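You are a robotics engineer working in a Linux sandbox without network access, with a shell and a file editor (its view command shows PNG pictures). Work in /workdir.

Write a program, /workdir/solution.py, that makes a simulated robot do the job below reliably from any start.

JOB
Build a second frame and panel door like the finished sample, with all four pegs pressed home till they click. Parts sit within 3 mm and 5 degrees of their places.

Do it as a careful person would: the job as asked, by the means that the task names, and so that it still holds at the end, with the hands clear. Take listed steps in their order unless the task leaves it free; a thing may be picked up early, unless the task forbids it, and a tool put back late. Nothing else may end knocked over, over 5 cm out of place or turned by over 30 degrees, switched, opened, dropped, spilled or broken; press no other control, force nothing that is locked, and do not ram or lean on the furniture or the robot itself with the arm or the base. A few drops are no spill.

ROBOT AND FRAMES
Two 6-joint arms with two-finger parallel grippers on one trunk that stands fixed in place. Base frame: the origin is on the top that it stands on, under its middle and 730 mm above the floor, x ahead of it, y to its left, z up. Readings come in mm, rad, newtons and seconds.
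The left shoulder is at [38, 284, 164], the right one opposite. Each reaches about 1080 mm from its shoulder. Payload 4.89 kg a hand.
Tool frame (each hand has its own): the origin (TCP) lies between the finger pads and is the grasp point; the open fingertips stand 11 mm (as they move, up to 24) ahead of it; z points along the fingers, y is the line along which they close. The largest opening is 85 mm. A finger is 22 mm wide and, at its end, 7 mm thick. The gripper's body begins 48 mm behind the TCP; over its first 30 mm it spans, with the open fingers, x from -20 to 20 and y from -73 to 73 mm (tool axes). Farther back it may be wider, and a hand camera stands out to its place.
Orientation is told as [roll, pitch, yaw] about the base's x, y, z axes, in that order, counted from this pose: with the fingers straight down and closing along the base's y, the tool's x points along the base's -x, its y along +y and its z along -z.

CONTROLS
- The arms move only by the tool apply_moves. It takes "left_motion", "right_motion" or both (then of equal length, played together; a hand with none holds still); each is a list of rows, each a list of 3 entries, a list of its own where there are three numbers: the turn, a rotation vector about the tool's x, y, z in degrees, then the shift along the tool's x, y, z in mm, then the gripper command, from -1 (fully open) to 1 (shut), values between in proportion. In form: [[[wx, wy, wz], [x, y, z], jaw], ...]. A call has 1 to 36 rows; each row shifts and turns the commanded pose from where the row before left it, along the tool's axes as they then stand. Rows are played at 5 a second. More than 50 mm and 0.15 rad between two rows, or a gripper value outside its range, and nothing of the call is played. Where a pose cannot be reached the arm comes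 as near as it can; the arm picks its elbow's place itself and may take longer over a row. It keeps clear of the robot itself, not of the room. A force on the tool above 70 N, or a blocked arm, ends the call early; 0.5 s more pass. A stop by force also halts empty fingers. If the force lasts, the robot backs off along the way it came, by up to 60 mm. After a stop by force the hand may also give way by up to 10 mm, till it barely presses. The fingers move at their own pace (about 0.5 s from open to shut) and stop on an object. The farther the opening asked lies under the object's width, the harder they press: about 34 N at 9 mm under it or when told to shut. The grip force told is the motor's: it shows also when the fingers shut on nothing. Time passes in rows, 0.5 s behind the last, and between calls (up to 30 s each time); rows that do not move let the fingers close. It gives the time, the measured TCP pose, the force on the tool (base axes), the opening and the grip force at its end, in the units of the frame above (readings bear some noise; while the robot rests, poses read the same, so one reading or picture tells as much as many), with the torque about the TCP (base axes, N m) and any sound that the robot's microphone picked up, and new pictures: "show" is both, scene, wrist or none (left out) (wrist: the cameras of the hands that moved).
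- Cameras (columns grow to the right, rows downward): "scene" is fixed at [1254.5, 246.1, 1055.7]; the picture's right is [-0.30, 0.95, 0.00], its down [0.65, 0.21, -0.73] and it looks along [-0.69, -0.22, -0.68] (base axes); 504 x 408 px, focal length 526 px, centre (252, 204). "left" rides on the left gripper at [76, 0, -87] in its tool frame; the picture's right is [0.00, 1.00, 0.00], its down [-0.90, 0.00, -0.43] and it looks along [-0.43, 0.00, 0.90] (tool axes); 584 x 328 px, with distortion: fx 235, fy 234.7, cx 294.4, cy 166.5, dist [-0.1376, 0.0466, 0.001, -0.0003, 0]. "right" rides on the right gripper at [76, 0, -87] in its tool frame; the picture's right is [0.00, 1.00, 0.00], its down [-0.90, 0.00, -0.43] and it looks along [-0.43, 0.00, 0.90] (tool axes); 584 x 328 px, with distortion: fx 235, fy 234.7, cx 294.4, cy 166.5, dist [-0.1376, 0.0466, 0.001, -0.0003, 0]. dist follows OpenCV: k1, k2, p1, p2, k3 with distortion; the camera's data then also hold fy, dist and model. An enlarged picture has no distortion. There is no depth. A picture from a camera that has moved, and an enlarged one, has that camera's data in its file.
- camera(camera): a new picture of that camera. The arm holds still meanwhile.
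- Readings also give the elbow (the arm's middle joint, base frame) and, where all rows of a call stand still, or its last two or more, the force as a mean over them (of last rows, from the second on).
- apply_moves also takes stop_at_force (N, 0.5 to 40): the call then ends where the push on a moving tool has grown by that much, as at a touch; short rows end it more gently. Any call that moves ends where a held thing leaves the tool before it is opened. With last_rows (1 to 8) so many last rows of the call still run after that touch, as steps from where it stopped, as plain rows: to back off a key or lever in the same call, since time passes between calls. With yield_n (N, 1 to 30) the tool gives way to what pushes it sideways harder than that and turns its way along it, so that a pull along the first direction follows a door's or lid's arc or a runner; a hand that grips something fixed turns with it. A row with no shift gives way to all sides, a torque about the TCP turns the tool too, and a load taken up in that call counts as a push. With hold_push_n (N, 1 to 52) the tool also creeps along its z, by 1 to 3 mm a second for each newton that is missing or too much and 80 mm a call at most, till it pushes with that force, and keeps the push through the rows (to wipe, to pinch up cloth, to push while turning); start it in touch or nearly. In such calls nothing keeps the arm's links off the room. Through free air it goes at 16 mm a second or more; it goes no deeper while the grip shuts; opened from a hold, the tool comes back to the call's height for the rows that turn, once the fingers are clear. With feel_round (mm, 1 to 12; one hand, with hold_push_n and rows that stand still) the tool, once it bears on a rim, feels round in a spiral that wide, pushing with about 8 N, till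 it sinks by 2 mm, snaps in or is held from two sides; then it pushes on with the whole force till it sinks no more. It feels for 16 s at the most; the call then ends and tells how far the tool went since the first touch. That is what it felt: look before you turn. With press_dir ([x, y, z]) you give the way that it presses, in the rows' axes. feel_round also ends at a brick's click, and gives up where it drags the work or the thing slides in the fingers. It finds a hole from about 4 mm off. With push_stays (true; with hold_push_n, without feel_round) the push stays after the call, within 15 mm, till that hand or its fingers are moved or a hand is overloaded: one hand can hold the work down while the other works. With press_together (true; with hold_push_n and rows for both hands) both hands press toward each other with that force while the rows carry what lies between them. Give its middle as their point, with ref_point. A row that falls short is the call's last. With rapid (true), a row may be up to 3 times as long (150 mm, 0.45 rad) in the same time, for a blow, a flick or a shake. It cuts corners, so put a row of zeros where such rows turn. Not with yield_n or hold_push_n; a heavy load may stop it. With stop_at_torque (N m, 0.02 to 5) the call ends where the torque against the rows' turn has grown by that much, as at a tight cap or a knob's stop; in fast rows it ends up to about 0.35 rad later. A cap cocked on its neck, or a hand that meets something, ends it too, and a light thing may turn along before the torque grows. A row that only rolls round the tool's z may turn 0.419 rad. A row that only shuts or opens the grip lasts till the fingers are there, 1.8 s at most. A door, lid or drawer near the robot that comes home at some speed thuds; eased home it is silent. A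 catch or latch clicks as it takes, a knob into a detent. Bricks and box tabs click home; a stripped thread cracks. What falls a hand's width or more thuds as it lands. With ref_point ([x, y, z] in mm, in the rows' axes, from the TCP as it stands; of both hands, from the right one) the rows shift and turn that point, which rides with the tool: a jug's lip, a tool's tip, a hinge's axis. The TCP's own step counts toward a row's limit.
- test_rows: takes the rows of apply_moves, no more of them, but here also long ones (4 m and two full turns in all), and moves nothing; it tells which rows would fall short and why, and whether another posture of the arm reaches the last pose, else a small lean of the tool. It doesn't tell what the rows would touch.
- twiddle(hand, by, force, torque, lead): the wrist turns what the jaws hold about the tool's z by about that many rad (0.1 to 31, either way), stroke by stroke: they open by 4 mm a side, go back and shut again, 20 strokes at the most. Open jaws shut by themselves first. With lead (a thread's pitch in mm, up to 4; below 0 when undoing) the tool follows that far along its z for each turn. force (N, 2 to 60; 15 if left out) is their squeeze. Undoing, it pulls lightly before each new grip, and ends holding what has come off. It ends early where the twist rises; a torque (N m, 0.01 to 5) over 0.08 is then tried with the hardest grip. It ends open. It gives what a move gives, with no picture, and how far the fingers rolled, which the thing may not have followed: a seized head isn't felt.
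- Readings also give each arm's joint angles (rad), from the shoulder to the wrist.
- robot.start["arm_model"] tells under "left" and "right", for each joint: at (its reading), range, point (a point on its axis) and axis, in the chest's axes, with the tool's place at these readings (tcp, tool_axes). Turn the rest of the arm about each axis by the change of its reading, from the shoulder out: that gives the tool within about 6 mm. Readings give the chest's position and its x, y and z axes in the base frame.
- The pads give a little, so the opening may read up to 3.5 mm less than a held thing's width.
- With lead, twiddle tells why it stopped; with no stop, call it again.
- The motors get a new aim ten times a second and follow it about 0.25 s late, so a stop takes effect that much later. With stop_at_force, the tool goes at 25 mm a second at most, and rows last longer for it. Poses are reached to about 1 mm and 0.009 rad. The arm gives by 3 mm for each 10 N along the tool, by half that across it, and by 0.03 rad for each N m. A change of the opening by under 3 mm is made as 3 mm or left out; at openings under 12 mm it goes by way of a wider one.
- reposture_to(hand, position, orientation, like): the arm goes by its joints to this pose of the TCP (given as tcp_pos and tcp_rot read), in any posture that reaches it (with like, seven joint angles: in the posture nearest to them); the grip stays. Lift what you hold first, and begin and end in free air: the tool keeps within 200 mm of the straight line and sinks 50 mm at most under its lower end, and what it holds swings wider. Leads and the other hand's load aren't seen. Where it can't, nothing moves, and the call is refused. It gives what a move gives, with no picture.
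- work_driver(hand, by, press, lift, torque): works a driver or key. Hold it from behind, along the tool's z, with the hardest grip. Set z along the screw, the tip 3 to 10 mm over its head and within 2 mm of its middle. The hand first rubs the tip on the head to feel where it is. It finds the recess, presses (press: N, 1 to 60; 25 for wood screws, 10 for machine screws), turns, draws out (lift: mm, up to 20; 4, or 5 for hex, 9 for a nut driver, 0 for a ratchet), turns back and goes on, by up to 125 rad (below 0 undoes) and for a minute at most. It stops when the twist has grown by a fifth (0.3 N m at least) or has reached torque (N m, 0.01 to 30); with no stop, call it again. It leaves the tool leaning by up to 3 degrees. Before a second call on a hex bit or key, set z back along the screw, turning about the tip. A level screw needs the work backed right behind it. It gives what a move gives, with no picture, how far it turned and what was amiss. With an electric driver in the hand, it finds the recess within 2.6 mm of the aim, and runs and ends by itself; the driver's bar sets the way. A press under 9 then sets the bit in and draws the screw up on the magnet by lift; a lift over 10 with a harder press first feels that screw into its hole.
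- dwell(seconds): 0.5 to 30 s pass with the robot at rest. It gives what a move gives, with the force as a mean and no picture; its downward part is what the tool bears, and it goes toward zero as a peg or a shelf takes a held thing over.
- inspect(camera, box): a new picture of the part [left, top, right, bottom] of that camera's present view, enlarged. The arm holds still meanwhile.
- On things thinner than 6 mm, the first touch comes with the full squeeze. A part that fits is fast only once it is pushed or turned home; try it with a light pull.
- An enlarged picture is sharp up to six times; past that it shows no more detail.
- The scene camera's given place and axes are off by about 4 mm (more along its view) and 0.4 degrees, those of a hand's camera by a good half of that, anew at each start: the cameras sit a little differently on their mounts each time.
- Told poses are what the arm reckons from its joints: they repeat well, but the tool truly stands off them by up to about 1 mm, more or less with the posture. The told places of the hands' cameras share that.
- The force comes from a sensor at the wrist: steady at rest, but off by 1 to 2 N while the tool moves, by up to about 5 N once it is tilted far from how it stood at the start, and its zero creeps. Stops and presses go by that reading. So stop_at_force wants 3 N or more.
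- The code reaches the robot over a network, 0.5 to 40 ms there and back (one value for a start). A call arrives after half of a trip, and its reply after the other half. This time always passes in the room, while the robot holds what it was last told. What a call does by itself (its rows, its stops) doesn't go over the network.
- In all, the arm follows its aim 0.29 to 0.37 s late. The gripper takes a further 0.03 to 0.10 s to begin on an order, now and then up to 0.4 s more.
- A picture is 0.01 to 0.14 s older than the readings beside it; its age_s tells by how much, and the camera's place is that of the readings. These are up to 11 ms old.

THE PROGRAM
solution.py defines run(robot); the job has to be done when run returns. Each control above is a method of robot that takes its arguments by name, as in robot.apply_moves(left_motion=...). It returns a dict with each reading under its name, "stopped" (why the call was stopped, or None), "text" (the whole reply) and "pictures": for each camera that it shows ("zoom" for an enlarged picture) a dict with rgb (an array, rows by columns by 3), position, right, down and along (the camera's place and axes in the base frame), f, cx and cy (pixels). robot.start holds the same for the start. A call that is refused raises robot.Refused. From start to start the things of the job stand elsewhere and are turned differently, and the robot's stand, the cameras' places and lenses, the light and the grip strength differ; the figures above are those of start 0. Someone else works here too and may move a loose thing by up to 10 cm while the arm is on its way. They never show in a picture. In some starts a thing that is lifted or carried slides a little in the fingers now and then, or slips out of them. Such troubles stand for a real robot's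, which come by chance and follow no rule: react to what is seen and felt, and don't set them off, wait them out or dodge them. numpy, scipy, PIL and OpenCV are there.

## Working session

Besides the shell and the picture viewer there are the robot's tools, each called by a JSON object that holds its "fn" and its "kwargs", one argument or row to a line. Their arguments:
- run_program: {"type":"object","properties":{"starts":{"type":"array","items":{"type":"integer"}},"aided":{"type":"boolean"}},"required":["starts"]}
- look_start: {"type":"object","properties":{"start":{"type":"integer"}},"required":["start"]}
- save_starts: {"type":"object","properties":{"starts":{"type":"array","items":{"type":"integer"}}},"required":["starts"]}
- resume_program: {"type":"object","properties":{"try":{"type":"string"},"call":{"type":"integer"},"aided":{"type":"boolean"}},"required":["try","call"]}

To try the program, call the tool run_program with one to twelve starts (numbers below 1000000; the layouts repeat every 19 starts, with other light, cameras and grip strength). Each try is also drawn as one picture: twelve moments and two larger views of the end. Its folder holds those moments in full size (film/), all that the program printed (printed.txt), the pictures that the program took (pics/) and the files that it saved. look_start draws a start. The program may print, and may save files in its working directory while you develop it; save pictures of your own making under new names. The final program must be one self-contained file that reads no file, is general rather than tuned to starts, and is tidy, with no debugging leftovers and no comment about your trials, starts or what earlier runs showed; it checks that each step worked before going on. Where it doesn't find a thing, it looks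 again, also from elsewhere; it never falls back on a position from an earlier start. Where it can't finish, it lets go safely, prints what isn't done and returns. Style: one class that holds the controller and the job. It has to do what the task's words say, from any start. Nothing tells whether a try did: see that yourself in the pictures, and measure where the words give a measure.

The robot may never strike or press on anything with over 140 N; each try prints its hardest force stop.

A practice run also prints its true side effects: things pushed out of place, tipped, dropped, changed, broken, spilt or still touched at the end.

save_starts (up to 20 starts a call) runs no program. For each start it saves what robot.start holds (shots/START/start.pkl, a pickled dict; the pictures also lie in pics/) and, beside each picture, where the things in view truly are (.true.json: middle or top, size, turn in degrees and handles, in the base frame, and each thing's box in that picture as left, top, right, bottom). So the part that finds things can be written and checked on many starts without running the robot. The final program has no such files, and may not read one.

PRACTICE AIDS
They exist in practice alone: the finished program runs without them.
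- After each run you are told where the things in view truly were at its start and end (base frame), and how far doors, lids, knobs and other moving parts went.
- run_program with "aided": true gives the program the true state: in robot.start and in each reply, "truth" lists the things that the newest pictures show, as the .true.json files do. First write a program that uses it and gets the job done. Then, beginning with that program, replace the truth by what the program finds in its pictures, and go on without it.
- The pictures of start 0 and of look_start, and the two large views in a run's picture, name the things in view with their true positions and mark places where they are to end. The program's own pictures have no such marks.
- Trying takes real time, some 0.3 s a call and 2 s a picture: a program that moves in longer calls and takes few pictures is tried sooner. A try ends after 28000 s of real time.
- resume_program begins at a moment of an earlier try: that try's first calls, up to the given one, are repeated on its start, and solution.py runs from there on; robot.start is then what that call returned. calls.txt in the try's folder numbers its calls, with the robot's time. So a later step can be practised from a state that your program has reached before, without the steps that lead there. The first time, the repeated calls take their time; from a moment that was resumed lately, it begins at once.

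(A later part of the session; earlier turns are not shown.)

View /workdir/dev/g.png

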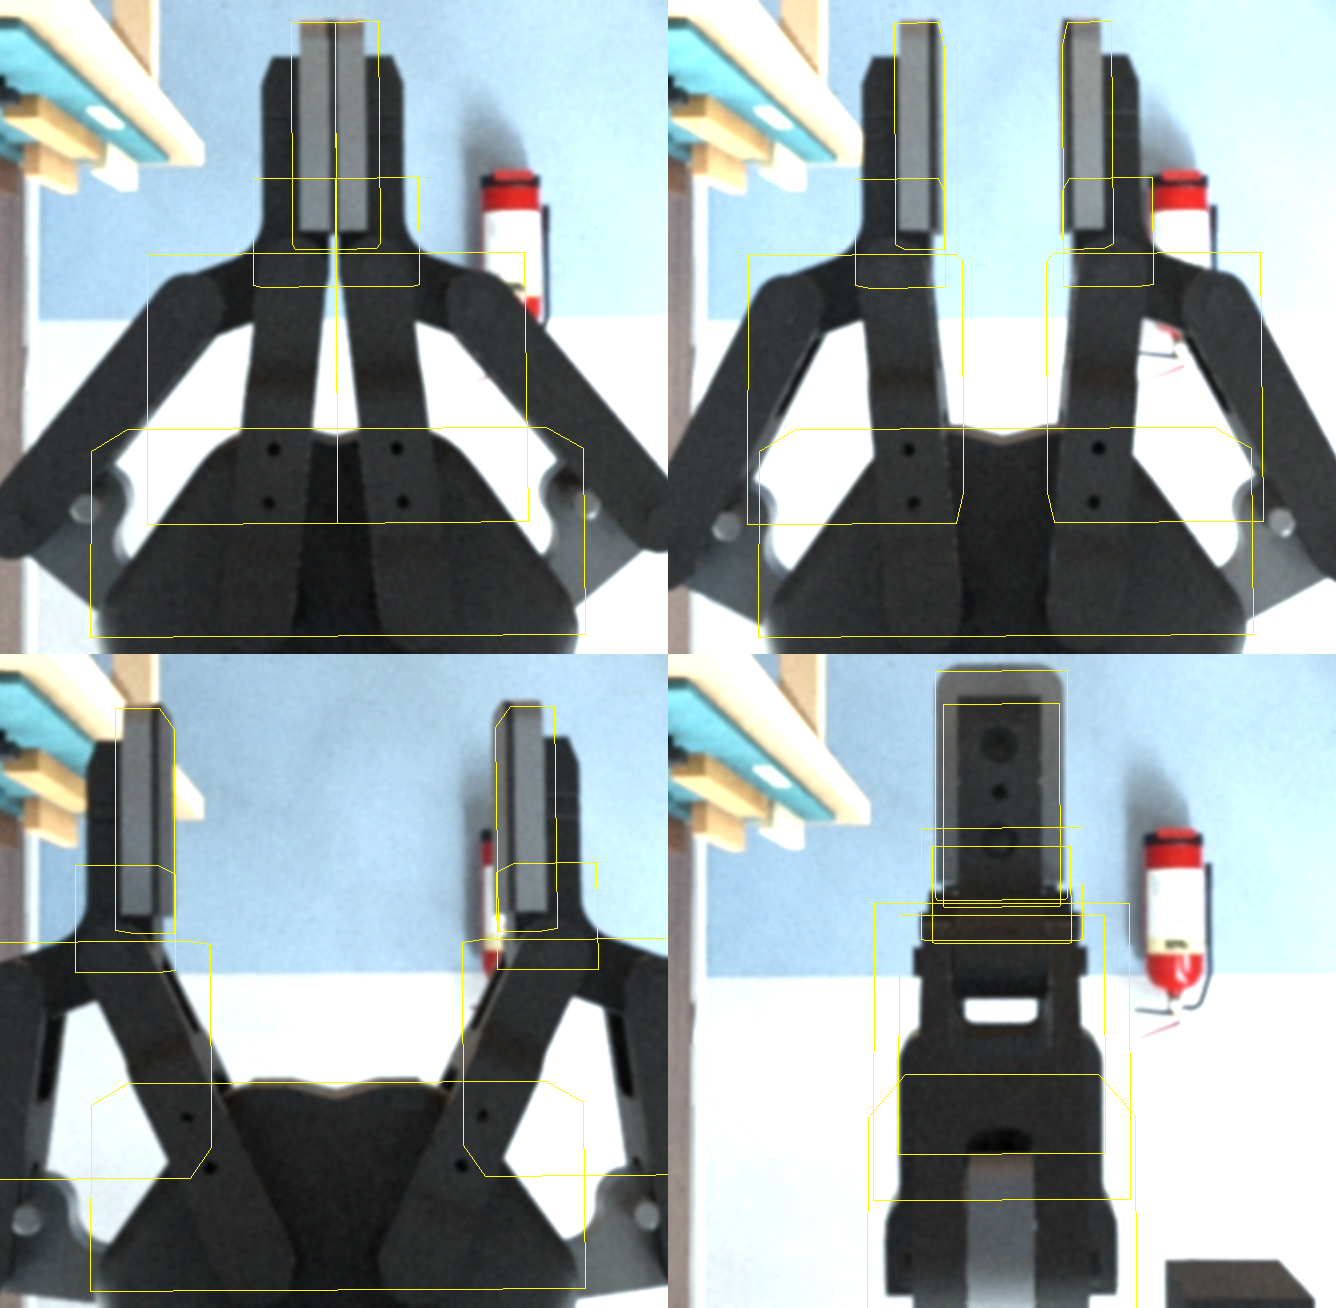

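```bash
cd /workdir && wc -l src/*.py && cat src/00_head.py src/10_geom.py
```

```text
   89 src/00_head.py
  114 src/10_geom.py
  402 src/20_vision.py
  242 src/30_arm.py
  205 src/40_scene.py
  264 src/50_handle.py
  405 src/60_job.py
 1721 total
"""Builds a frame and panel door from loose parts, against the fence of the parts board.

One stile goes to the fence, three rails and two panels slide into it, the other stile closes the
frame, and four pegs are stood in the holes and pressed till they click. Things are found by
matching their edges in the pictures of the hand cameras.

Lengths are in mm, angles in degrees and forces in N, in the robot's base frame.
A part's own frame has x along its length, y across it (a single groove faces +y) and z up.
A peg's x runs from its head to its tip. A step that goes wrong raises RuntimeError.
"""
import itertools
import math
from types import SimpleNamespace

import cv2
import numpy as np
from scipy.spatial.transform import Rotation

HANDS = ("left", "right")
SIDE = {"left": 1, "right": -1}
UP = np.array([0.0, 0.0, 1.0])
FINGERS_DOWN = np.diag([-1.0, 1.0, -1.0])

BOARD_TOP = 11.0
PART_MID = 22.0
PART_TOP = 33.0
CLEAR_HEIGHT = 95.0     # a TCP this high passes over everything on the board, also with a load
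ELBOW_LIMIT = -120.0    # the elbows stay ahead of this x, off the window behind the robot
TABLE = (np.array([350.0, 0.0]), (290, 760))    # middle and reach of the area that is searched

# Each kind is a union of boxes about its middle (the jaws take the first), with holes (x, y, z of
# the rim), its colour, and the height of its middle when it lies on the board.
KINDS = {
    "stile": dict(boxes=[(272, 45, 22)], holes=[(-113.5, 8.5, 11), (113.5, 8.5, 11)], tint="pine", mid=PART_MID),
    "wide rail": dict(boxes=[(138, 45, 22), (194, 27, 6)], holes=[(-83, 0, 3), (83, 0, 3)], tint="pine", mid=PART_MID),
    "narrow rail": dict(boxes=[(138, 40, 22), (194, 22, 6)], holes=[], tint="pine", mid=PART_MID),
    "panel": dict(boxes=[(117, 50, 22), (152, 85, 6)], holes=[], tint="red", mid=PART_MID),
    "peg": dict(boxes=[(33, 10, 10)], holes=[], tint="dark", mid=15.4),
    "sample": dict(boxes=[(272, 228, 22)], holes=[], tint="pine", mid=PART_MID),
    "block": dict(boxes=[(150, 36, 18)], holes=[(x, 0, 9) for x in (-54, -18, 18, 54)], tint="white", mid=20.0),
    "fence": dict(boxes=[(262, 15, 5)], holes=[], tint="white", mid=13.5),
    "board": dict(boxes=[(350, 1060, 11)], holes=[], tint="blue", mid=5.5),
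}
WOODEN = ("stile", "wide rail", "narrow rail", "panel")
OVER_TENONS = 4.4       # fingertips this far over a part's middle plane pass over tenons and tongues
GRIP_DEPTH = {"stile": -3.5, "wide rail": -6.0, "narrow rail": -6.0, "panel": OVER_TENONS}
HOLE_RADIUS = 4.3
PEG_PROFILE = [(-16.5, 4.0), (-14.8, 5.0), (-4.5, 5.0), (-4.49, 4.0), (13.3, 4.0), (16.5, 2.4)]  # x, radius
FENCE_OFFSET = -48.0    # of the fence from the board's middle, along the board's y

# The door in the first stile's frame: kind, x, y, the headings that fit, how far out a part is laid
# down, and how far out it still is when the jaws let go and the fingertips push it on.
SLOTS = {
    "near rail": ("wide rail", -113.5, 91.5, (-90,), 37.0, 0.0),
    "far rail": ("wide rail", 113.5, 91.5, (90,), 37.0, 0.0),
    "middle rail": ("narrow rail", 0.0, 91.5, (90, -90), 37.0, 0.0),
    "near panel": ("panel", -55.5, 91.5, (90, -90), 181.0, 42.0),
    "far panel": ("panel", 55.5, 91.5, (90, -90), 181.0, 42.0),
    "second stile": ("stile", 0.0, 183.0, (180,), 42.0, 15.0),
}
RAILS = ("near rail", "middle rail", "far rail")
PEG_HOLES = list(itertools.product(("first stile", "second stile"), (0, 1)))
HOLE_SEARCH = [(0.7, 0), (2.4, 0), (-1, 0), (1.5, 1.4), (1.5, -1.4), (-0.2, 1.4), (-0.2, -1.4), (4, 0), (-2.7, 0)]


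class DoorBuilder:
    """Drives the two arms, one at a time, through the job."""

    def __init__(self, robot):
        self.robot = robot
        self.reply = robot.start
        self.mount = {hand: np.zeros(6) for hand in HANDS}      # shift and turn of each camera on its hand
        self.balance = {hand: np.zeros(3, np.float32) for hand in HANDS}
        self.aim = {hand: self.pose(hand) for hand in HANDS}
        self.jaw = {hand: 85.0 for hand in HANDS}
        self.lens = {hand: self.lens_of(hand, robot.start["pictures"][hand]) for hand in HANDS}
        self.base = {hand: np.add(robot.start["chest position"], robot.start["arm_model"][hand]["point"][0])
                     for hand in HANDS}
        self.edge_tables = {}
        self.parked = set()
        self.hand = "right"         # the one at work
        self.load = None            # what it holds
        self.clicks = 0
        self.things = []
        self.board = self.fence = None
        self.door = {}              # the parts that are in place, by slot
        self.pegged = set()         # the holes whose pegs have clicked
        self.standing = None        # a peg that stands in a hole and has not clicked

    # ------------------------------------------------------------------ geometry

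    @staticmethod
    def turned(yaw, pitch=0.0):
        """The rotation by pitch about y, then by yaw about z."""
        cy, sy = math.cos(math.radians(yaw)), math.sin(math.radians(yaw))
        cp, sp = math.cos(math.radians(pitch)), math.sin(math.radians(pitch))
        return np.array([[cy * cp, -sy, cy * sp], [sy * cp, cy, sy * sp], [-sp, 0.0, cp]])

    @staticmethod
    def wrap(angle, period=360.0):
        return (angle + period / 2) % period - period / 2

    @staticmethod
    def unit(vectors):
        return vectors / np.maximum(np.linalg.norm(vectors, axis=-1, keepdims=True), 1e-9)

    @staticmethod
    def angle_between(first, second):
        """The angle of the turn from one rotation to another."""
        return math.degrees(math.acos(min(1.0, max(-1.0, (np.sum(first * second) - 1) / 2))))

    @staticmethod
    def heading(part):
        return math.degrees(math.atan2(part.rot[1, 0], part.rot[0, 0]))

    @staticmethod
    def slope(part):
        """By how much a part's x points downward."""
        return -math.degrees(math.asin(min(1.0, max(-1.0, part.rot[2, 0]))))

    @staticmethod
    def peg_height(slope):
        """How high a peg's middle is over the surface that it rests on at this slope."""
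        stations, radii = np.array(PEG_PROFILE).T
        return np.max(stations * math.sin(math.radians(slope)) + radii * math.cos(math.radians(slope)))

    @staticmethod
    def new_part(kind, pos, rot):
        return SimpleNamespace(kind=kind, pos=np.array(pos, float), rot=rot.copy(), support=0.0,
                               fitted=False, sided=kind != "wide rail", hole=None, tried=set())

    def part_at(self, kind, xy, yaw):
        """A part of this kind lying flat on the board."""
        return self.new_part(kind, [xy[0], xy[1], KINDS[kind]["mid"]], self.turned(yaw))

    def beside(self, datum, kind, x, y, yaw):
        """A flat part whose place and heading are given in the frame of another."""
        return self.part_at(kind, datum.pos + datum.rot @ [x, y, 0], self.heading(datum) + yaw)

    def copy(self, part):
        return self.new_part(part.kind, part.pos, part.rot)

    @staticmethod
    def is_flat(part):
        return part.rot[2, 2] > 0.9998 and abs(part.pos[2] - KINDS[part.kind]["mid"]) < 2

    @staticmethod
    def boxes(parts):
        """(middle, axes, half sizes) of every box of these parts."""
        return [(p.pos, p.rot, np.array(size) / 2) for p in parts for size in KINDS[p.kind]["boxes"]]

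    @staticmethod
    def corners(box):
        middle, rot, half = box
        return middle + (np.array(list(itertools.product((-1, 1), repeat=3))) * half) @ rot.T

    def extent(self, parts):
        return np.vstack([self.corners(box) for box in self.boxes(parts)])

    def footprint(self, part):
        """Points that cover a part's middle plane."""
        grids = [np.stack(np.meshgrid(np.linspace(-length / 2, length / 2, length // 8 + 2),
                                      np.linspace(-width / 2, width / 2, width // 8 + 2), 0.0), -1).reshape(-1, 3)
                 for length, width, _ in KINDS[part.kind]["boxes"]]
        return part.pos + np.vstack(grids) @ part.rot.T

    @staticmethod
    def distance(points, boxes):
        """How far each point is from the nearest box; below zero inside one."""
        nearest = np.full(points.shape[:-1], 1e3)
        for middle, rot, half in boxes:
            beyond = np.abs((points - middle) @ rot) - half
            gap = np.linalg.norm(np.maximum(beyond, 0), axis=-1) + np.minimum(beyond.max(-1), 0)
            nearest = np.minimum(nearest, gap)
        return nearest

    @staticmethod
    def hidden(points, eye, boxes):
        """Which points a box hides from the eye."""
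        covered = np.zeros(len(points), bool)
        for middle, rot, half in boxes:
            start = (eye - middle) @ rot
            ray = (points - eye) @ rot
            ray[np.abs(ray) < 1e-9] = 1e-9
            a, b = (-half - start) / ray, (half - start) / ray
            enter, leave = np.minimum(a, b).max(1), np.maximum(a, b).min(1)
            covered |= (enter < leave) & (enter < 1) & (leave > 0)
        return covered

    @staticmethod
    def fingertip(opening):
        """How far the fingertips stand ahead of the TCP at this opening."""
        return math.sqrt(57.15 ** 2 - (opening / 2 - 5.2) ** 2) - 33.0

    def gripper_boxes(self, pos, rot, opening):
        """The pads, the links behind them and the gripper's body, for a hand at this pose."""
        tip, inner = self.fingertip(opening), opening / 2
        spans = [((-20, -40, -78), (20, 40, -48))]
        for side in (-1, 1):
            spans += [((-11, side * inner, tip - 38), (11, side * (inner + 7.5), tip)),
                      ((-13, side * inner, tip - 45), (13, side * (inner + 14), tip - 27)),
                      ((-19, side * max(inner - 6, min(inner, 8)), -60), (19, side * (inner + 31), tip - 40))]
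        return [(pos + rot @ np.add(a, b) / 2, rot, np.abs(np.subtract(a, b)) / 2) for a, b in spans]
```

```bash
cd /workdir && cat src/20_vision.py
```

```text
    # ------------------------------------------------------------------ pictures

    def make_view(self, hand, picture, pos, rot, opening):
        """Wraps an enlarged picture: colour balanced on the blue board, with the gripper masked."""
        rgb = cv2.GaussianBlur(picture["rgb"].astype(np.float32), (0, 0), 0.8)
        log = np.log(rgb + 6)
        blue = log[..., 2] - log[..., 0] > 0.2
        if blue.mean() > 0.2 and picture["f"] < 400:
            r, g, b = np.median(log[blue][::7], axis=0)
            self.balance[hand] = np.array([g - r - 0.24, 0.0, g - b + 0.22], np.float32)
        told = np.array([picture["right"], picture["down"], picture["along"]], float)
        view = SimpleNamespace(hand=hand, rgb=rgb, log=log + self.balance[hand], f=picture["f"],
                               centre=np.array([picture["cx"], picture["cy"]]) - 0.5,
                               told_eye=np.array(picture["position"], float),
                               told_axes=Rotation.from_matrix(told).as_matrix(),
                               clear=np.ones(rgb.shape[:2], np.uint8))
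        self.remount(view)
        margin = 1.0 if self.mount[hand].any() else 3.0
        for middle, axes, half in self.gripper_boxes(pos, rot, opening):
            self.fill(view.clear, view, self.corners((middle, axes, half + margin)), 0)
        view.dark = self.dark_mask(view)
        return view

    def remount(self, view):
        """Applies the measured error of the camera's mount to the place that the robot told."""
        shift, turn = np.split(self.mount[view.hand], 2)
        view.eye = view.told_eye + shift @ view.told_axes
        view.axes = Rotation.from_rotvec(turn).as_matrix().T @ view.told_axes

    @staticmethod
    def project(view, points):
        local = (points - view.eye) @ view.axes.T
        return view.f * local[..., :2] / np.maximum(local[..., 2:], 1.0) + view.centre

    def rays(self, view, pixels):
        flat = (pixels - view.centre) / view.f
        return self.unit(np.concatenate([flat, np.ones_like(flat[..., :1])], -1) @ view.axes)

    def on_plane(self, view, pixels, height):
        ray = self.rays(view, np.asarray(pixels, float))
        return view.eye + ray * (height - view.eye[2]) / np.minimum(ray[..., 2:], -0.01)

    @staticmethod
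    def sample(image, pixels):
        pixels = pixels.astype(np.float32)
        if pixels.ndim == 2:
            return cv2.remap(image, pixels[None], None, cv2.INTER_LINEAR)[0]
        return cv2.remap(image, pixels, None, cv2.INTER_LINEAR)

    def fill(self, image, view, points, value):
        """Paints the convex outline of these points."""
        outline = np.clip(self.project(view, points), -8000, 8000)
        cv2.fillConvexPoly(image, cv2.convexHull(np.round(outline).astype(np.int32)), value)

    def visible(self, view, points, others):
        """Which points lie in the picture, behind neither the gripper nor one of these things."""
        pixels = self.project(view, points)
        inside = np.all((pixels > 4) & (pixels < np.array(view.clear.shape[::-1]) - 5), axis=1)
        return inside & (self.sample(view.clear, pixels) > 0) & ~self.hidden(points, view.eye, self.boxes(others))

    @staticmethod
    def tinted(log, tint):
        """Where log colours have this tint, and a level that is higher inside such a thing than round it."""
        red, warm = log[..., 0] - log[..., 1], log[..., 0] - log[..., 2]
        if tint == "red":
            return red > 0.31, 1.5 * red
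        if tint == "white":
            return (warm > -0.15) & (warm < 0.29), log[..., 2]
        if tint == "blue":
            return warm < -0.2, -warm
        return (warm > 0.14) & (red < 0.33), log[..., 0]

    # ------------------------------------------------------------------ matching edges

    def edge_table(self, kind):
        """Points along the edges of a kind, with their direction and the two faces that meet there."""
        if kind not in self.edge_tables:
            rows, axes = [], np.eye(3)
            for size in KINDS[kind]["boxes"]:
                for i, j, k in ((0, 1, 2), (1, 0, 2)):
                    count = int(min(size[i] / 2.5, 30 + size[i] / 12))
                    for a, b in itertools.product((-1, 1), repeat=2):
                        base = (a * axes[j] + b * axes[k]) * size / 2
                        for t in np.linspace(3 - size[i] / 2, size[i] / 2 - 3, count):
                            rows.append((base + t * axes[i], axes[i], a * axes[j], b * axes[k], size))
            for hole in KINDS[kind]["holes"]:
                for angle in range(15, 360, 30):
                    ring = self.turned(angle)
                    rows.append((hole + HOLE_RADIUS * ring[:, 0], ring[:, 1], UP, UP, (99, 99, 99)))
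            self.edge_tables[kind] = [np.array(column, float) for column in zip(*rows)]
        return self.edge_tables[kind]

    def box_outline(self, kind, eye, focal):
        """The edges that a part shows to an eye in its own frame, but for those that nearly coincide."""
        points, along, first, second, size = self.edge_table(kind)
        sight = eye - points
        scale = focal / np.sum(sight ** 2, 1)
        narrowest = np.minimum(np.sum(first * sight, 1) * np.sum(np.abs(second) * size, 1),
                               np.sum(second * sight, 1) * np.sum(np.abs(first) * size, 1)) * scale
        outward = first + second
        own = [(np.zeros(3), np.eye(3), np.array(box) / 2) for box in KINDS[kind]["boxes"]]
        keep = ((narrowest <= 0) | (narrowest > 4)) & ~self.hidden(points + 0.05 * outward, eye, own)
        return points[keep], along[keep], outward[keep] * [1, 1, 0.2]

    def peg_outline(self, eye):
        """A peg's outline, seen from an eye in its own frame."""
        axis, slant = np.array([1.0, 0.0, 0.0]), self.unit(eye)[0]
        side = self.unit(np.cross(axis, eye))
        front = np.cross(side, axis)
        stations, radii = np.array(PEG_PROFILE).T
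        rows = []
        for x in np.r_[np.linspace(-14, -5.5, 8), np.linspace(-1.5, 12.5, 11), 14.2, 15.4]:
            for way in (side, -side):
                rows.append((x * axis + np.interp(x, stations, radii) * way, axis - 0.5 * way * (x > 13.3), way))
        for end in (-1, 1):
            x, radius = PEG_PROFILE[np.argmax(end * stations * math.sqrt(1 - slant ** 2) + radii * abs(slant))]
            for angle in np.linspace(-0.8, 0.8, 8):
                spoke = math.copysign(math.cos(angle), -end * slant) * front + math.sin(angle) * side
                rows.append((x * axis + radius * spoke, np.cross(axis, spoke), end * axis))
        points, along, outward = (np.array(column) for column in zip(*rows))
        return points, self.unit(along), 0.3 * outward

    def edge_hits(self, part, view, others, reach):
        """Looks across each visible edge for the step in colour nearest to it, up to reach mm away.

        Gives the model's points, the normals of the planes of sight through the steps, each point's
        distance from its plane, how clear each step is, and whether its edge runs lengthwise.
        """
        eye = (view.eye - part.pos) @ part.rot
        edges = self.peg_outline(eye) if part.kind == "peg" else self.box_outline(part.kind, eye, view.f)
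        points, along, outward = (column @ part.rot.T for column in edges)
        points = points + part.pos
        near = [p for p in others if p is not part and p.kind != "board" and np.linalg.norm(p.pos - part.pos) < 600]
        seam = self.distance(points + outward - UP, self.boxes(near)) < 0
        keep = self.visible(view, points + outward, near) & ~seam
        if keep.sum() < 4:
            return np.zeros((0, 3)), np.zeros((0, 3)), np.zeros(0), np.zeros(0), np.zeros(0, bool)
        points, along = points[keep], along[keep]
        pixels = self.project(view, points)
        tangent = self.unit(self.project(view, points + along) - pixels)
        across = tangent[:, ::-1] * [1, -1]
        width = max(reach * view.f / np.median((points - view.eye) @ view.axes[2]), 2.0)
        steps = np.arange(-math.ceil(width) - 2, math.ceil(width) + 3)
        line = pixels[:, None] + steps[None, :, None] * across[:, None]
        profile = sum(self.sample(view.rgb, line + t * tangent[:, None]) for t in (-1.5, 0, 1.5)) / 3
        level = profile.mean(axis=(1, 2))[:, None] + 25
        slope = np.linalg.norm(profile[:, 2:] - profile[:, :-2], axis=2) / level
        before, here, after = slope[:, :-2], slope[:, 1:-1], slope[:, 2:]
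        merit = np.sqrt(here) * ((here >= before) & (here > after)) * np.exp(-0.7 * (steps[2:-2] / width) ** 2)
        merit *= self.sample(view.clear, line[:, 2:-2]) > 0
        pick = np.arange(len(points)), merit.argmax(1)
        bend = np.minimum(before[pick] - 2 * here[pick] + after[pick], -1e-6)
        offset = steps[2:-2][pick[1]] + np.clip(0.5 * (before[pick] - after[pick]) / bend, -0.5, 0.5)
        normals = self.unit(np.cross(self.rays(view, pixels + offset[:, None] * across), along))
        clear = np.clip((here[pick] - 0.03) / 0.07, 0, 1) * (merit[pick] > 0)
        return points, normals, np.sum(normals * (points - view.eye), 1), clear, np.abs(along @ part.rot[:, 0]) > 0.99

    def fit(self, parts, views, others=(), reaches=(5, 3, 2, 1.2, 1.2), free=False, hand=None):
        """Moves the parts (and, if a hand is named, its camera's mount) till their edges match the views.

        Parts keep their height and tilt unless they are free. Each one's support becomes the share of
        its visible edges that match, with more weight on the worse of the lengthwise and crosswise ones.
        """
        scene = list(parts) + list(others)
        moved = np.zeros((len(parts), 6))
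        size = 6 * len(parts) + 6
        first_mount = self.mount[hand] if hand else None
        for reach in reaches:
            system, pull = np.zeros((size, size)), np.zeros(size)
            for n, part in enumerate(parts):
                own = np.r_[6 * n:6 * n + 6, size - 6:size]
                agree, shown = np.zeros(2), np.zeros(2)
                for view in views:
                    points, normals, gaps, clear, lengthwise = self.edge_hits(part, view, scene, reach)
                    weight = clear / (1 + (gaps / (0.35 * reach)) ** 2) ** 2
                    slopes = np.hstack([normals, np.cross(points - part.pos, normals), -normals @ view.axes.T,
                                        -np.cross(points - view.eye, normals) @ view.axes.T])
                    system[np.ix_(own, own)] += slopes.T @ (slopes * weight[:, None])
                    pull[own] -= slopes.T @ (gaps * weight)
                    grain = np.linalg.norm(part.pos - view.eye) / view.f
                    agree += np.bincount(lengthwise, clear * (np.abs(gaps) < max(0.6, 1.3 * grain)), 2)
                    shown += np.bincount(lengthwise, minlength=2)
                overall = agree.sum() / max(shown.sum(), 20)
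                part.support = (overall + np.min((agree + 4 * overall) / (shown + 4))) / 2
                turning = 0.05 * max(KINDS[part.kind]["boxes"][-1]) ** 2
                stiff = np.array([0.2, 0.2, 0.3, 100, 100, turning] if free else [0.3, 0.3, 1e6, 1e10, 1e10, turning])
                system[own[:6], own[:6]] += stiff
                pull[own[:6]] -= stiff * moved[n] * (0.1 if free else 1)
            loose = np.array([0.3] * 3 + [1e5] * 3) if hand else np.full(6, 1e14)
            system[-6:, -6:] += np.diag(loose)
            if hand:
                pull[-6:] -= loose * (self.mount[hand] - first_mount)
            step = np.linalg.solve(system, pull).reshape(-1, 6)
            moved += step[:-1]
            for part, change in zip(parts, step):
                part.pos = part.pos + change[:3]
                part.rot = Rotation.from_rotvec(change[3:]).as_matrix() @ part.rot
            if hand:
                self.mount[hand] = self.mount[hand] + step[-1]
                for view in views:
                    self.remount(view)
        return parts[0]

    # ------------------------------------------------------------------ finding parts

    def outline_maps(self, views, tint, height, middle, reach, cell):
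        """Seen from above at this height: the inward flow over a tint's edges, and where the tint lies."""
        xs, ys = (np.arange(-(r // cell), r // cell + 1) * cell + m for m, r in zip(middle, reach))
        grid = np.stack(np.broadcast_arrays(xs[None], ys[:, None], height), -1)
        total = np.zeros((3,) + grid.shape[:2], np.float32)
        count = np.zeros(grid.shape[:2], np.float32)
        for view in views:
            pixels = self.project(view, grid)
            seen = cv2.erode(self.sample(view.clear, pixels), np.ones((5, 5), np.uint8)).astype(np.float32)
            inside, level = self.tinted(self.sample(view.log, pixels), tint)
            slope = np.array(np.gradient(cv2.GaussianBlur(level, (0, 0), 0.9)))
            slope /= np.maximum(np.hypot(*slope), 0.07)
            total += seen * np.concatenate([slope, inside[None]])
            count += seen
        total /= np.maximum(count, 1)
        flow = -(np.gradient(total[0], axis=0) + np.gradient(total[1], axis=1))
        return cv2.GaussianBlur(flow, (0, 0), 0.7), total[2]

    def candidates(self, views, kind, middle, reach, most):
        """The best places for a flat part of this kind, by how well its outline and colour match."""
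        cell, spec = 5.0 if kind == "board" else 2.0, KINDS[kind]
        shapes = spec["boxes"][-1:] if kind == "panel" else spec["boxes"]
        flow, inside = self.outline_maps(views, spec["tint"], spec["mid"] + shapes[0][2] / 2, middle, reach, cell)
        sizes = [(round(length / cell), round(width / cell)) for length, width, _ in shapes]
        perimeter = 2 * (sizes[-1][0] + sizes[0][1])
        centre = (np.array(flow.shape[::-1]) - 1) / 2
        found = []
        for yaw in np.arange(-90, 90, 0.5 if kind == "board" else 2.0):
            warp = cv2.getRotationMatrix2D(centre, yaw, 1.0)
            span = np.abs(warp[:, :2]) @ centre
            warp[:, 2] += span - centre
            canvas = tuple(int(2 * s) + 1 for s in span)
            turned = cv2.warpAffine(flow, warp, canvas)
            score = sum(cv2.boxFilter(turned, -1, size, normalize=False) for size in sizes)
            if len(sizes) == 2:
                score -= cv2.boxFilter(turned, -1, (sizes[0][0], sizes[1][1]), normalize=False)
            filled = cv2.boxFilter(cv2.warpAffine(inside, warp, canvas), -1, sizes[0])
            score *= np.minimum(filled / {"sample": 0.6, "board": 0.4}.get(kind, 0.9), 1) ** 2 / perimeter
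            for _ in range(most):
                _, best, _, spot = cv2.minMaxLoc(score)
                xy = middle + ((np.array(spot) - 0.5 * (1 - np.array(sizes[0]) % 2) - span) @ warp[:, :2]) * cell
                found.append((best, xy, yaw))
                cv2.circle(score, spot, 12, 0.0, -1)
        kept = []
        for best, xy, yaw in sorted(found, key=lambda entry: -entry[0]):
            if best > 0.2 and len(kept) < most and all(np.linalg.norm(xy - p.pos[:2]) > 24 for p in kept):
                kept.append(self.part_at(kind, xy, yaw))
        return kept

    def settle(self, guess, views, others):
        """The pose of a part near this guess: flat if that explains the views, else tilted."""
        turns = (0, 180) if guess.kind == "stile" else (0,)
        flats = [self.fit([self.part_at(guess.kind, guess.pos, self.heading(guess) + turn)], views, others)
                 for turn in turns]
        best = max(flats, key=lambda part: part.support)
        if best.support < 0.75 and guess.kind in WOODEN:
            tilts = []
            for flat, lean in itertools.product(flats, ((0, 0), (18, 0), (-18, 0), (0, 7), (0, -7))):
                part = self.copy(flat)
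                part.rot = flat.rot @ Rotation.from_euler("xy", lean, degrees=True).as_matrix()
                tilts.append(self.fit([part], views, others, (7, 6, 5, 4, 3, 2, 1.5, 1.2, 1.2), free=True))
            leaning = max(tilts, key=lambda part: part.support)
            if leaning.support > best.support + 0.1 and leaning.pos[2] > 8:
                return leaning
        return best

    def overlaps(self, part, others):
        """Whether a good share of this part lies where one of the others is."""
        return np.mean(self.distance(self.footprint(part), self.boxes(others)) < 0) > 0.3

    def find(self, views, kinds, wanted, middle, reach, known):
        """The best supported parts of these look-alike kinds that do not lie where a known thing is."""
        found = []
        ranked = itertools.zip_longest(*(self.candidates(views, kind, middle, reach, wanted + 6) for kind in kinds))
        for guess in filter(None, itertools.chain(*ranked)):
            if not self.overlaps(guess, list(known) + [part for part in found if part.support > 0.65]):
                fits = [self.settle(self.part_at(kind, guess.pos, self.heading(guess)), views, known) for kind in kinds]
                found.append(max(fits, key=lambda part: part.support))
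                if sum(part.support > 0.65 for part in found) >= wanted:
                    break
        kept = []
        for part in sorted(found, key=lambda part: -part.support):
            if part.support > 0.45 and len(kept) < wanted and not self.overlaps(part, list(known) + kept):
                kept.append(part)
        return kept

    def find_fence(self, views, board, others):
        """The white strip that crosses the board near its middle."""
        def whiteness(fence):
            top = self.footprint(fence) * [1, 1, 0] + 16.2 * UP
            logs = [self.sample(view.log, self.project(view, top))[self.visible(view, top, others)] for view in views]
            white, level = self.tinted(np.vstack(logs), "white")
            return np.sum(white * np.exp(level)) / (len(level) + 100)

        fence = max((self.beside(board, "fence", 0, y, 0) for y in range(-170, 170, 3)), key=whiteness)
        return self.fit([fence], views, others)

    def groove_contrast(self, rail, view, side, others):
        """How sharply a groove's lips show on one side of a rail; None if that side is hidden."""
        along, heights = np.meshgrid(np.linspace(-55, 55, 45), np.arange(-7, 7.1, 0.5))
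        local = np.stack([along, np.full_like(along, side * 22.7), heights], -1)
        points = rail.pos + local @ rail.rot.T
        seen = self.visible(view, points.reshape(-1, 3), others).reshape(along.shape)[heights[:, 0] > -5].all(axis=0)
        if seen.sum() < 10:
            return None
        profile = np.median(self.sample(view.log, self.project(view, points))[:, seen].mean(axis=2), axis=1)
        step, middles = np.abs(profile[3:] - profile[:-3]), heights[3:, 0] - 0.75
        return step[np.abs(middles - 3.5) < 2].max() + step[np.abs(middles + 3.5) < 1.5].max()

    # ------------------------------------------------------------------ finding pegs

    @staticmethod
    def brush(view, radius):
        """A round kernel of about this radius on the board."""
        size = 2 * round(radius * view.f / (view.eye[2] - BOARD_TOP)) + 1
        return cv2.getStructuringElement(cv2.MORPH_ELLIPSE, (size, size))

    def dark_mask(self, view):
        """Where a picture has the dark, reddish brown of the pegs; shadows are bluer or yellower."""
        log = cv2.GaussianBlur(view.log, (0, 0), max(0.3, 0.5 * view.f / (view.eye[2] - BOARD_TOP)))
        red, green, blue = np.moveaxis(log, -1, 0)
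        dark = blue < np.percentile(blue[view.clear > 0], 70) - 0.35
        brown = dark & (red - 2 * green + blue > 0.025) & (red - green > -0.02) & (red - green < 0.33)
        return cv2.morphologyEx(brown.astype(np.uint8), cv2.MORPH_CLOSE, self.brush(view, 1.5)) & view.clear

    def dark_spots(self, view, others):
        """The dark patches of about a peg's size that no known thing explains, the likeliest first."""
        mask = view.dark.copy()
        for part in others:
            if part.kind in ("sample", "peg"):
                middle, rot, half = self.boxes([part])[0]
                self.fill(mask, view, self.corners((middle, rot, half + [1, 1, 15 if part.kind == "sample" else 1])), 0)
            for hole in KINDS[part.kind]["holes"]:
                self.fill(mask, view, self.corners((part.pos + part.rot @ hole, part.rot, np.array([5.0, 5.0, 0]))), 0)
        scale = view.f / (view.eye[2] - BOARD_TOP)
        brush = self.brush(view, 2.2)
        count, labels = cv2.connectedComponents(cv2.morphologyEx(mask, cv2.MORPH_OPEN, brush))
        spots = []
        for label in range(1, count):
            patch = (labels == label).astype(np.uint8)
            points = self.on_plane(view, np.argwhere(patch)[:, ::-1], KINDS["peg"]["mid"])
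            area = len(points) / scale ** 2
            if 50 < area < 1200:
                spreads, ways = np.linalg.eigh(np.cov(points[:, :2].T))
                rim = cv2.dilate(patch, brush) > cv2.dilate(patch, None)
                contrast = np.median(view.log[rim, 2]) - np.median(view.log[patch > 0, 2])
                behind = self.hidden(points, view.eye, self.boxes(p for p in others if p.kind in WOODEN)).mean()
                merit = contrast * min(area / 200, 1) * min(11 ** 2 / spreads[1], 1) * (1 - 0.6 * behind)
                spots.append(SimpleNamespace(pos=points.mean(axis=0), eye=view.eye, merit=merit,
                                             yaw=math.degrees(math.atan2(ways[1, 1], ways[0, 1]))))
        return sorted(spots, key=lambda spot: -spot.merit)

    def peg_cover(self, peg, views, others):
        """The share of a peg's visible body that the pictures show dark."""
        rings = [(x, r * math.cos(a), r * math.sin(a)) for x in np.linspace(-15, 14, 14)
                 for r, a in ((0, 0), (2.5, 0), (2.5, 1.6), (2.5, 3.1), (2.5, 4.7))]
        points = peg.pos + np.array(rings) @ peg.rot.T
        dark = [self.sample(view.dark, self.project(view, points))[self.visible(view, points, others)]
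                for view in views]
        return np.concatenate(dark).sum() / max(sum(map(len, dark)), 15 * len(views))

    def settle_peg(self, spot, views, others):
        """The pose of the peg that makes this dark patch: lying, leaning or standing. None if there is none."""
        ray = self.unit(spot.pos - spot.eye)
        best = None
        ends = (0, 180)
        stages = [itertools.product((15.4, 4.4), ends, [3], [0]),
                  itertools.product((11.0, 19.0), ends, (-25, 25), [0]),
                  itertools.product((28.0, 40.0), [0], (90, -90), [0]),
                  itertools.product((29.4, 37.4), ends, [3], [0]),
                  itertools.product([15.4], (-25, 0, 25, 155, 180, 205), [3], (-13, 13))]
        for stage in stages:
            for height, turn, slope, shift in stage:
                rot = self.turned(spot.yaw + turn, slope)
                shown = height + (7 if abs(slope) == 90 else 0)
                pos = spot.pos + ray * (shown - spot.pos[2]) / ray[2] + (height - shown) * UP + shift * rot[:, 0]
                peg = self.fit([self.new_part("peg", pos, rot)], views, others, (5, 4, 3, 2, 1.5, 1, 0.8), free=True)
                peg.rot = self.turned(self.heading(peg), self.slope(peg))
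                peg.support *= self.peg_cover(peg, views, others) ** 2 * (peg.pos[2] > 1)
                if best is None or peg.support > best.support:
                    best = peg
            if best.support > 0.8:
                break
        return self.rested(best, views, others) if best.support > 0.45 else None

    def rested(self, peg, views, others):
        """Sets a measured peg down on the board or the table, where that is what it lies on."""
        slope = 3.0 if abs(self.slope(peg) - 3) < 5 else self.slope(peg)
        outside = np.max(np.abs((peg.pos - self.board.pos) @ self.board.rot)[:2] - [175, 530])
        floors = [0.0] * int(outside > -17) + [BOARD_TOP] * int(outside < 17)
        height = min((floor + self.peg_height(slope) for floor in floors), key=lambda z: abs(z - peg.pos[2]))
        if abs(height - peg.pos[2]) < 7:
            lying = self.new_part("peg", [*peg.pos[:2], height], self.turned(self.heading(peg), slope))
            self.fit([lying], views, others, (3, 2, 2))
            peg.pos, peg.rot = lying.pos, lying.rot
        return peg
```

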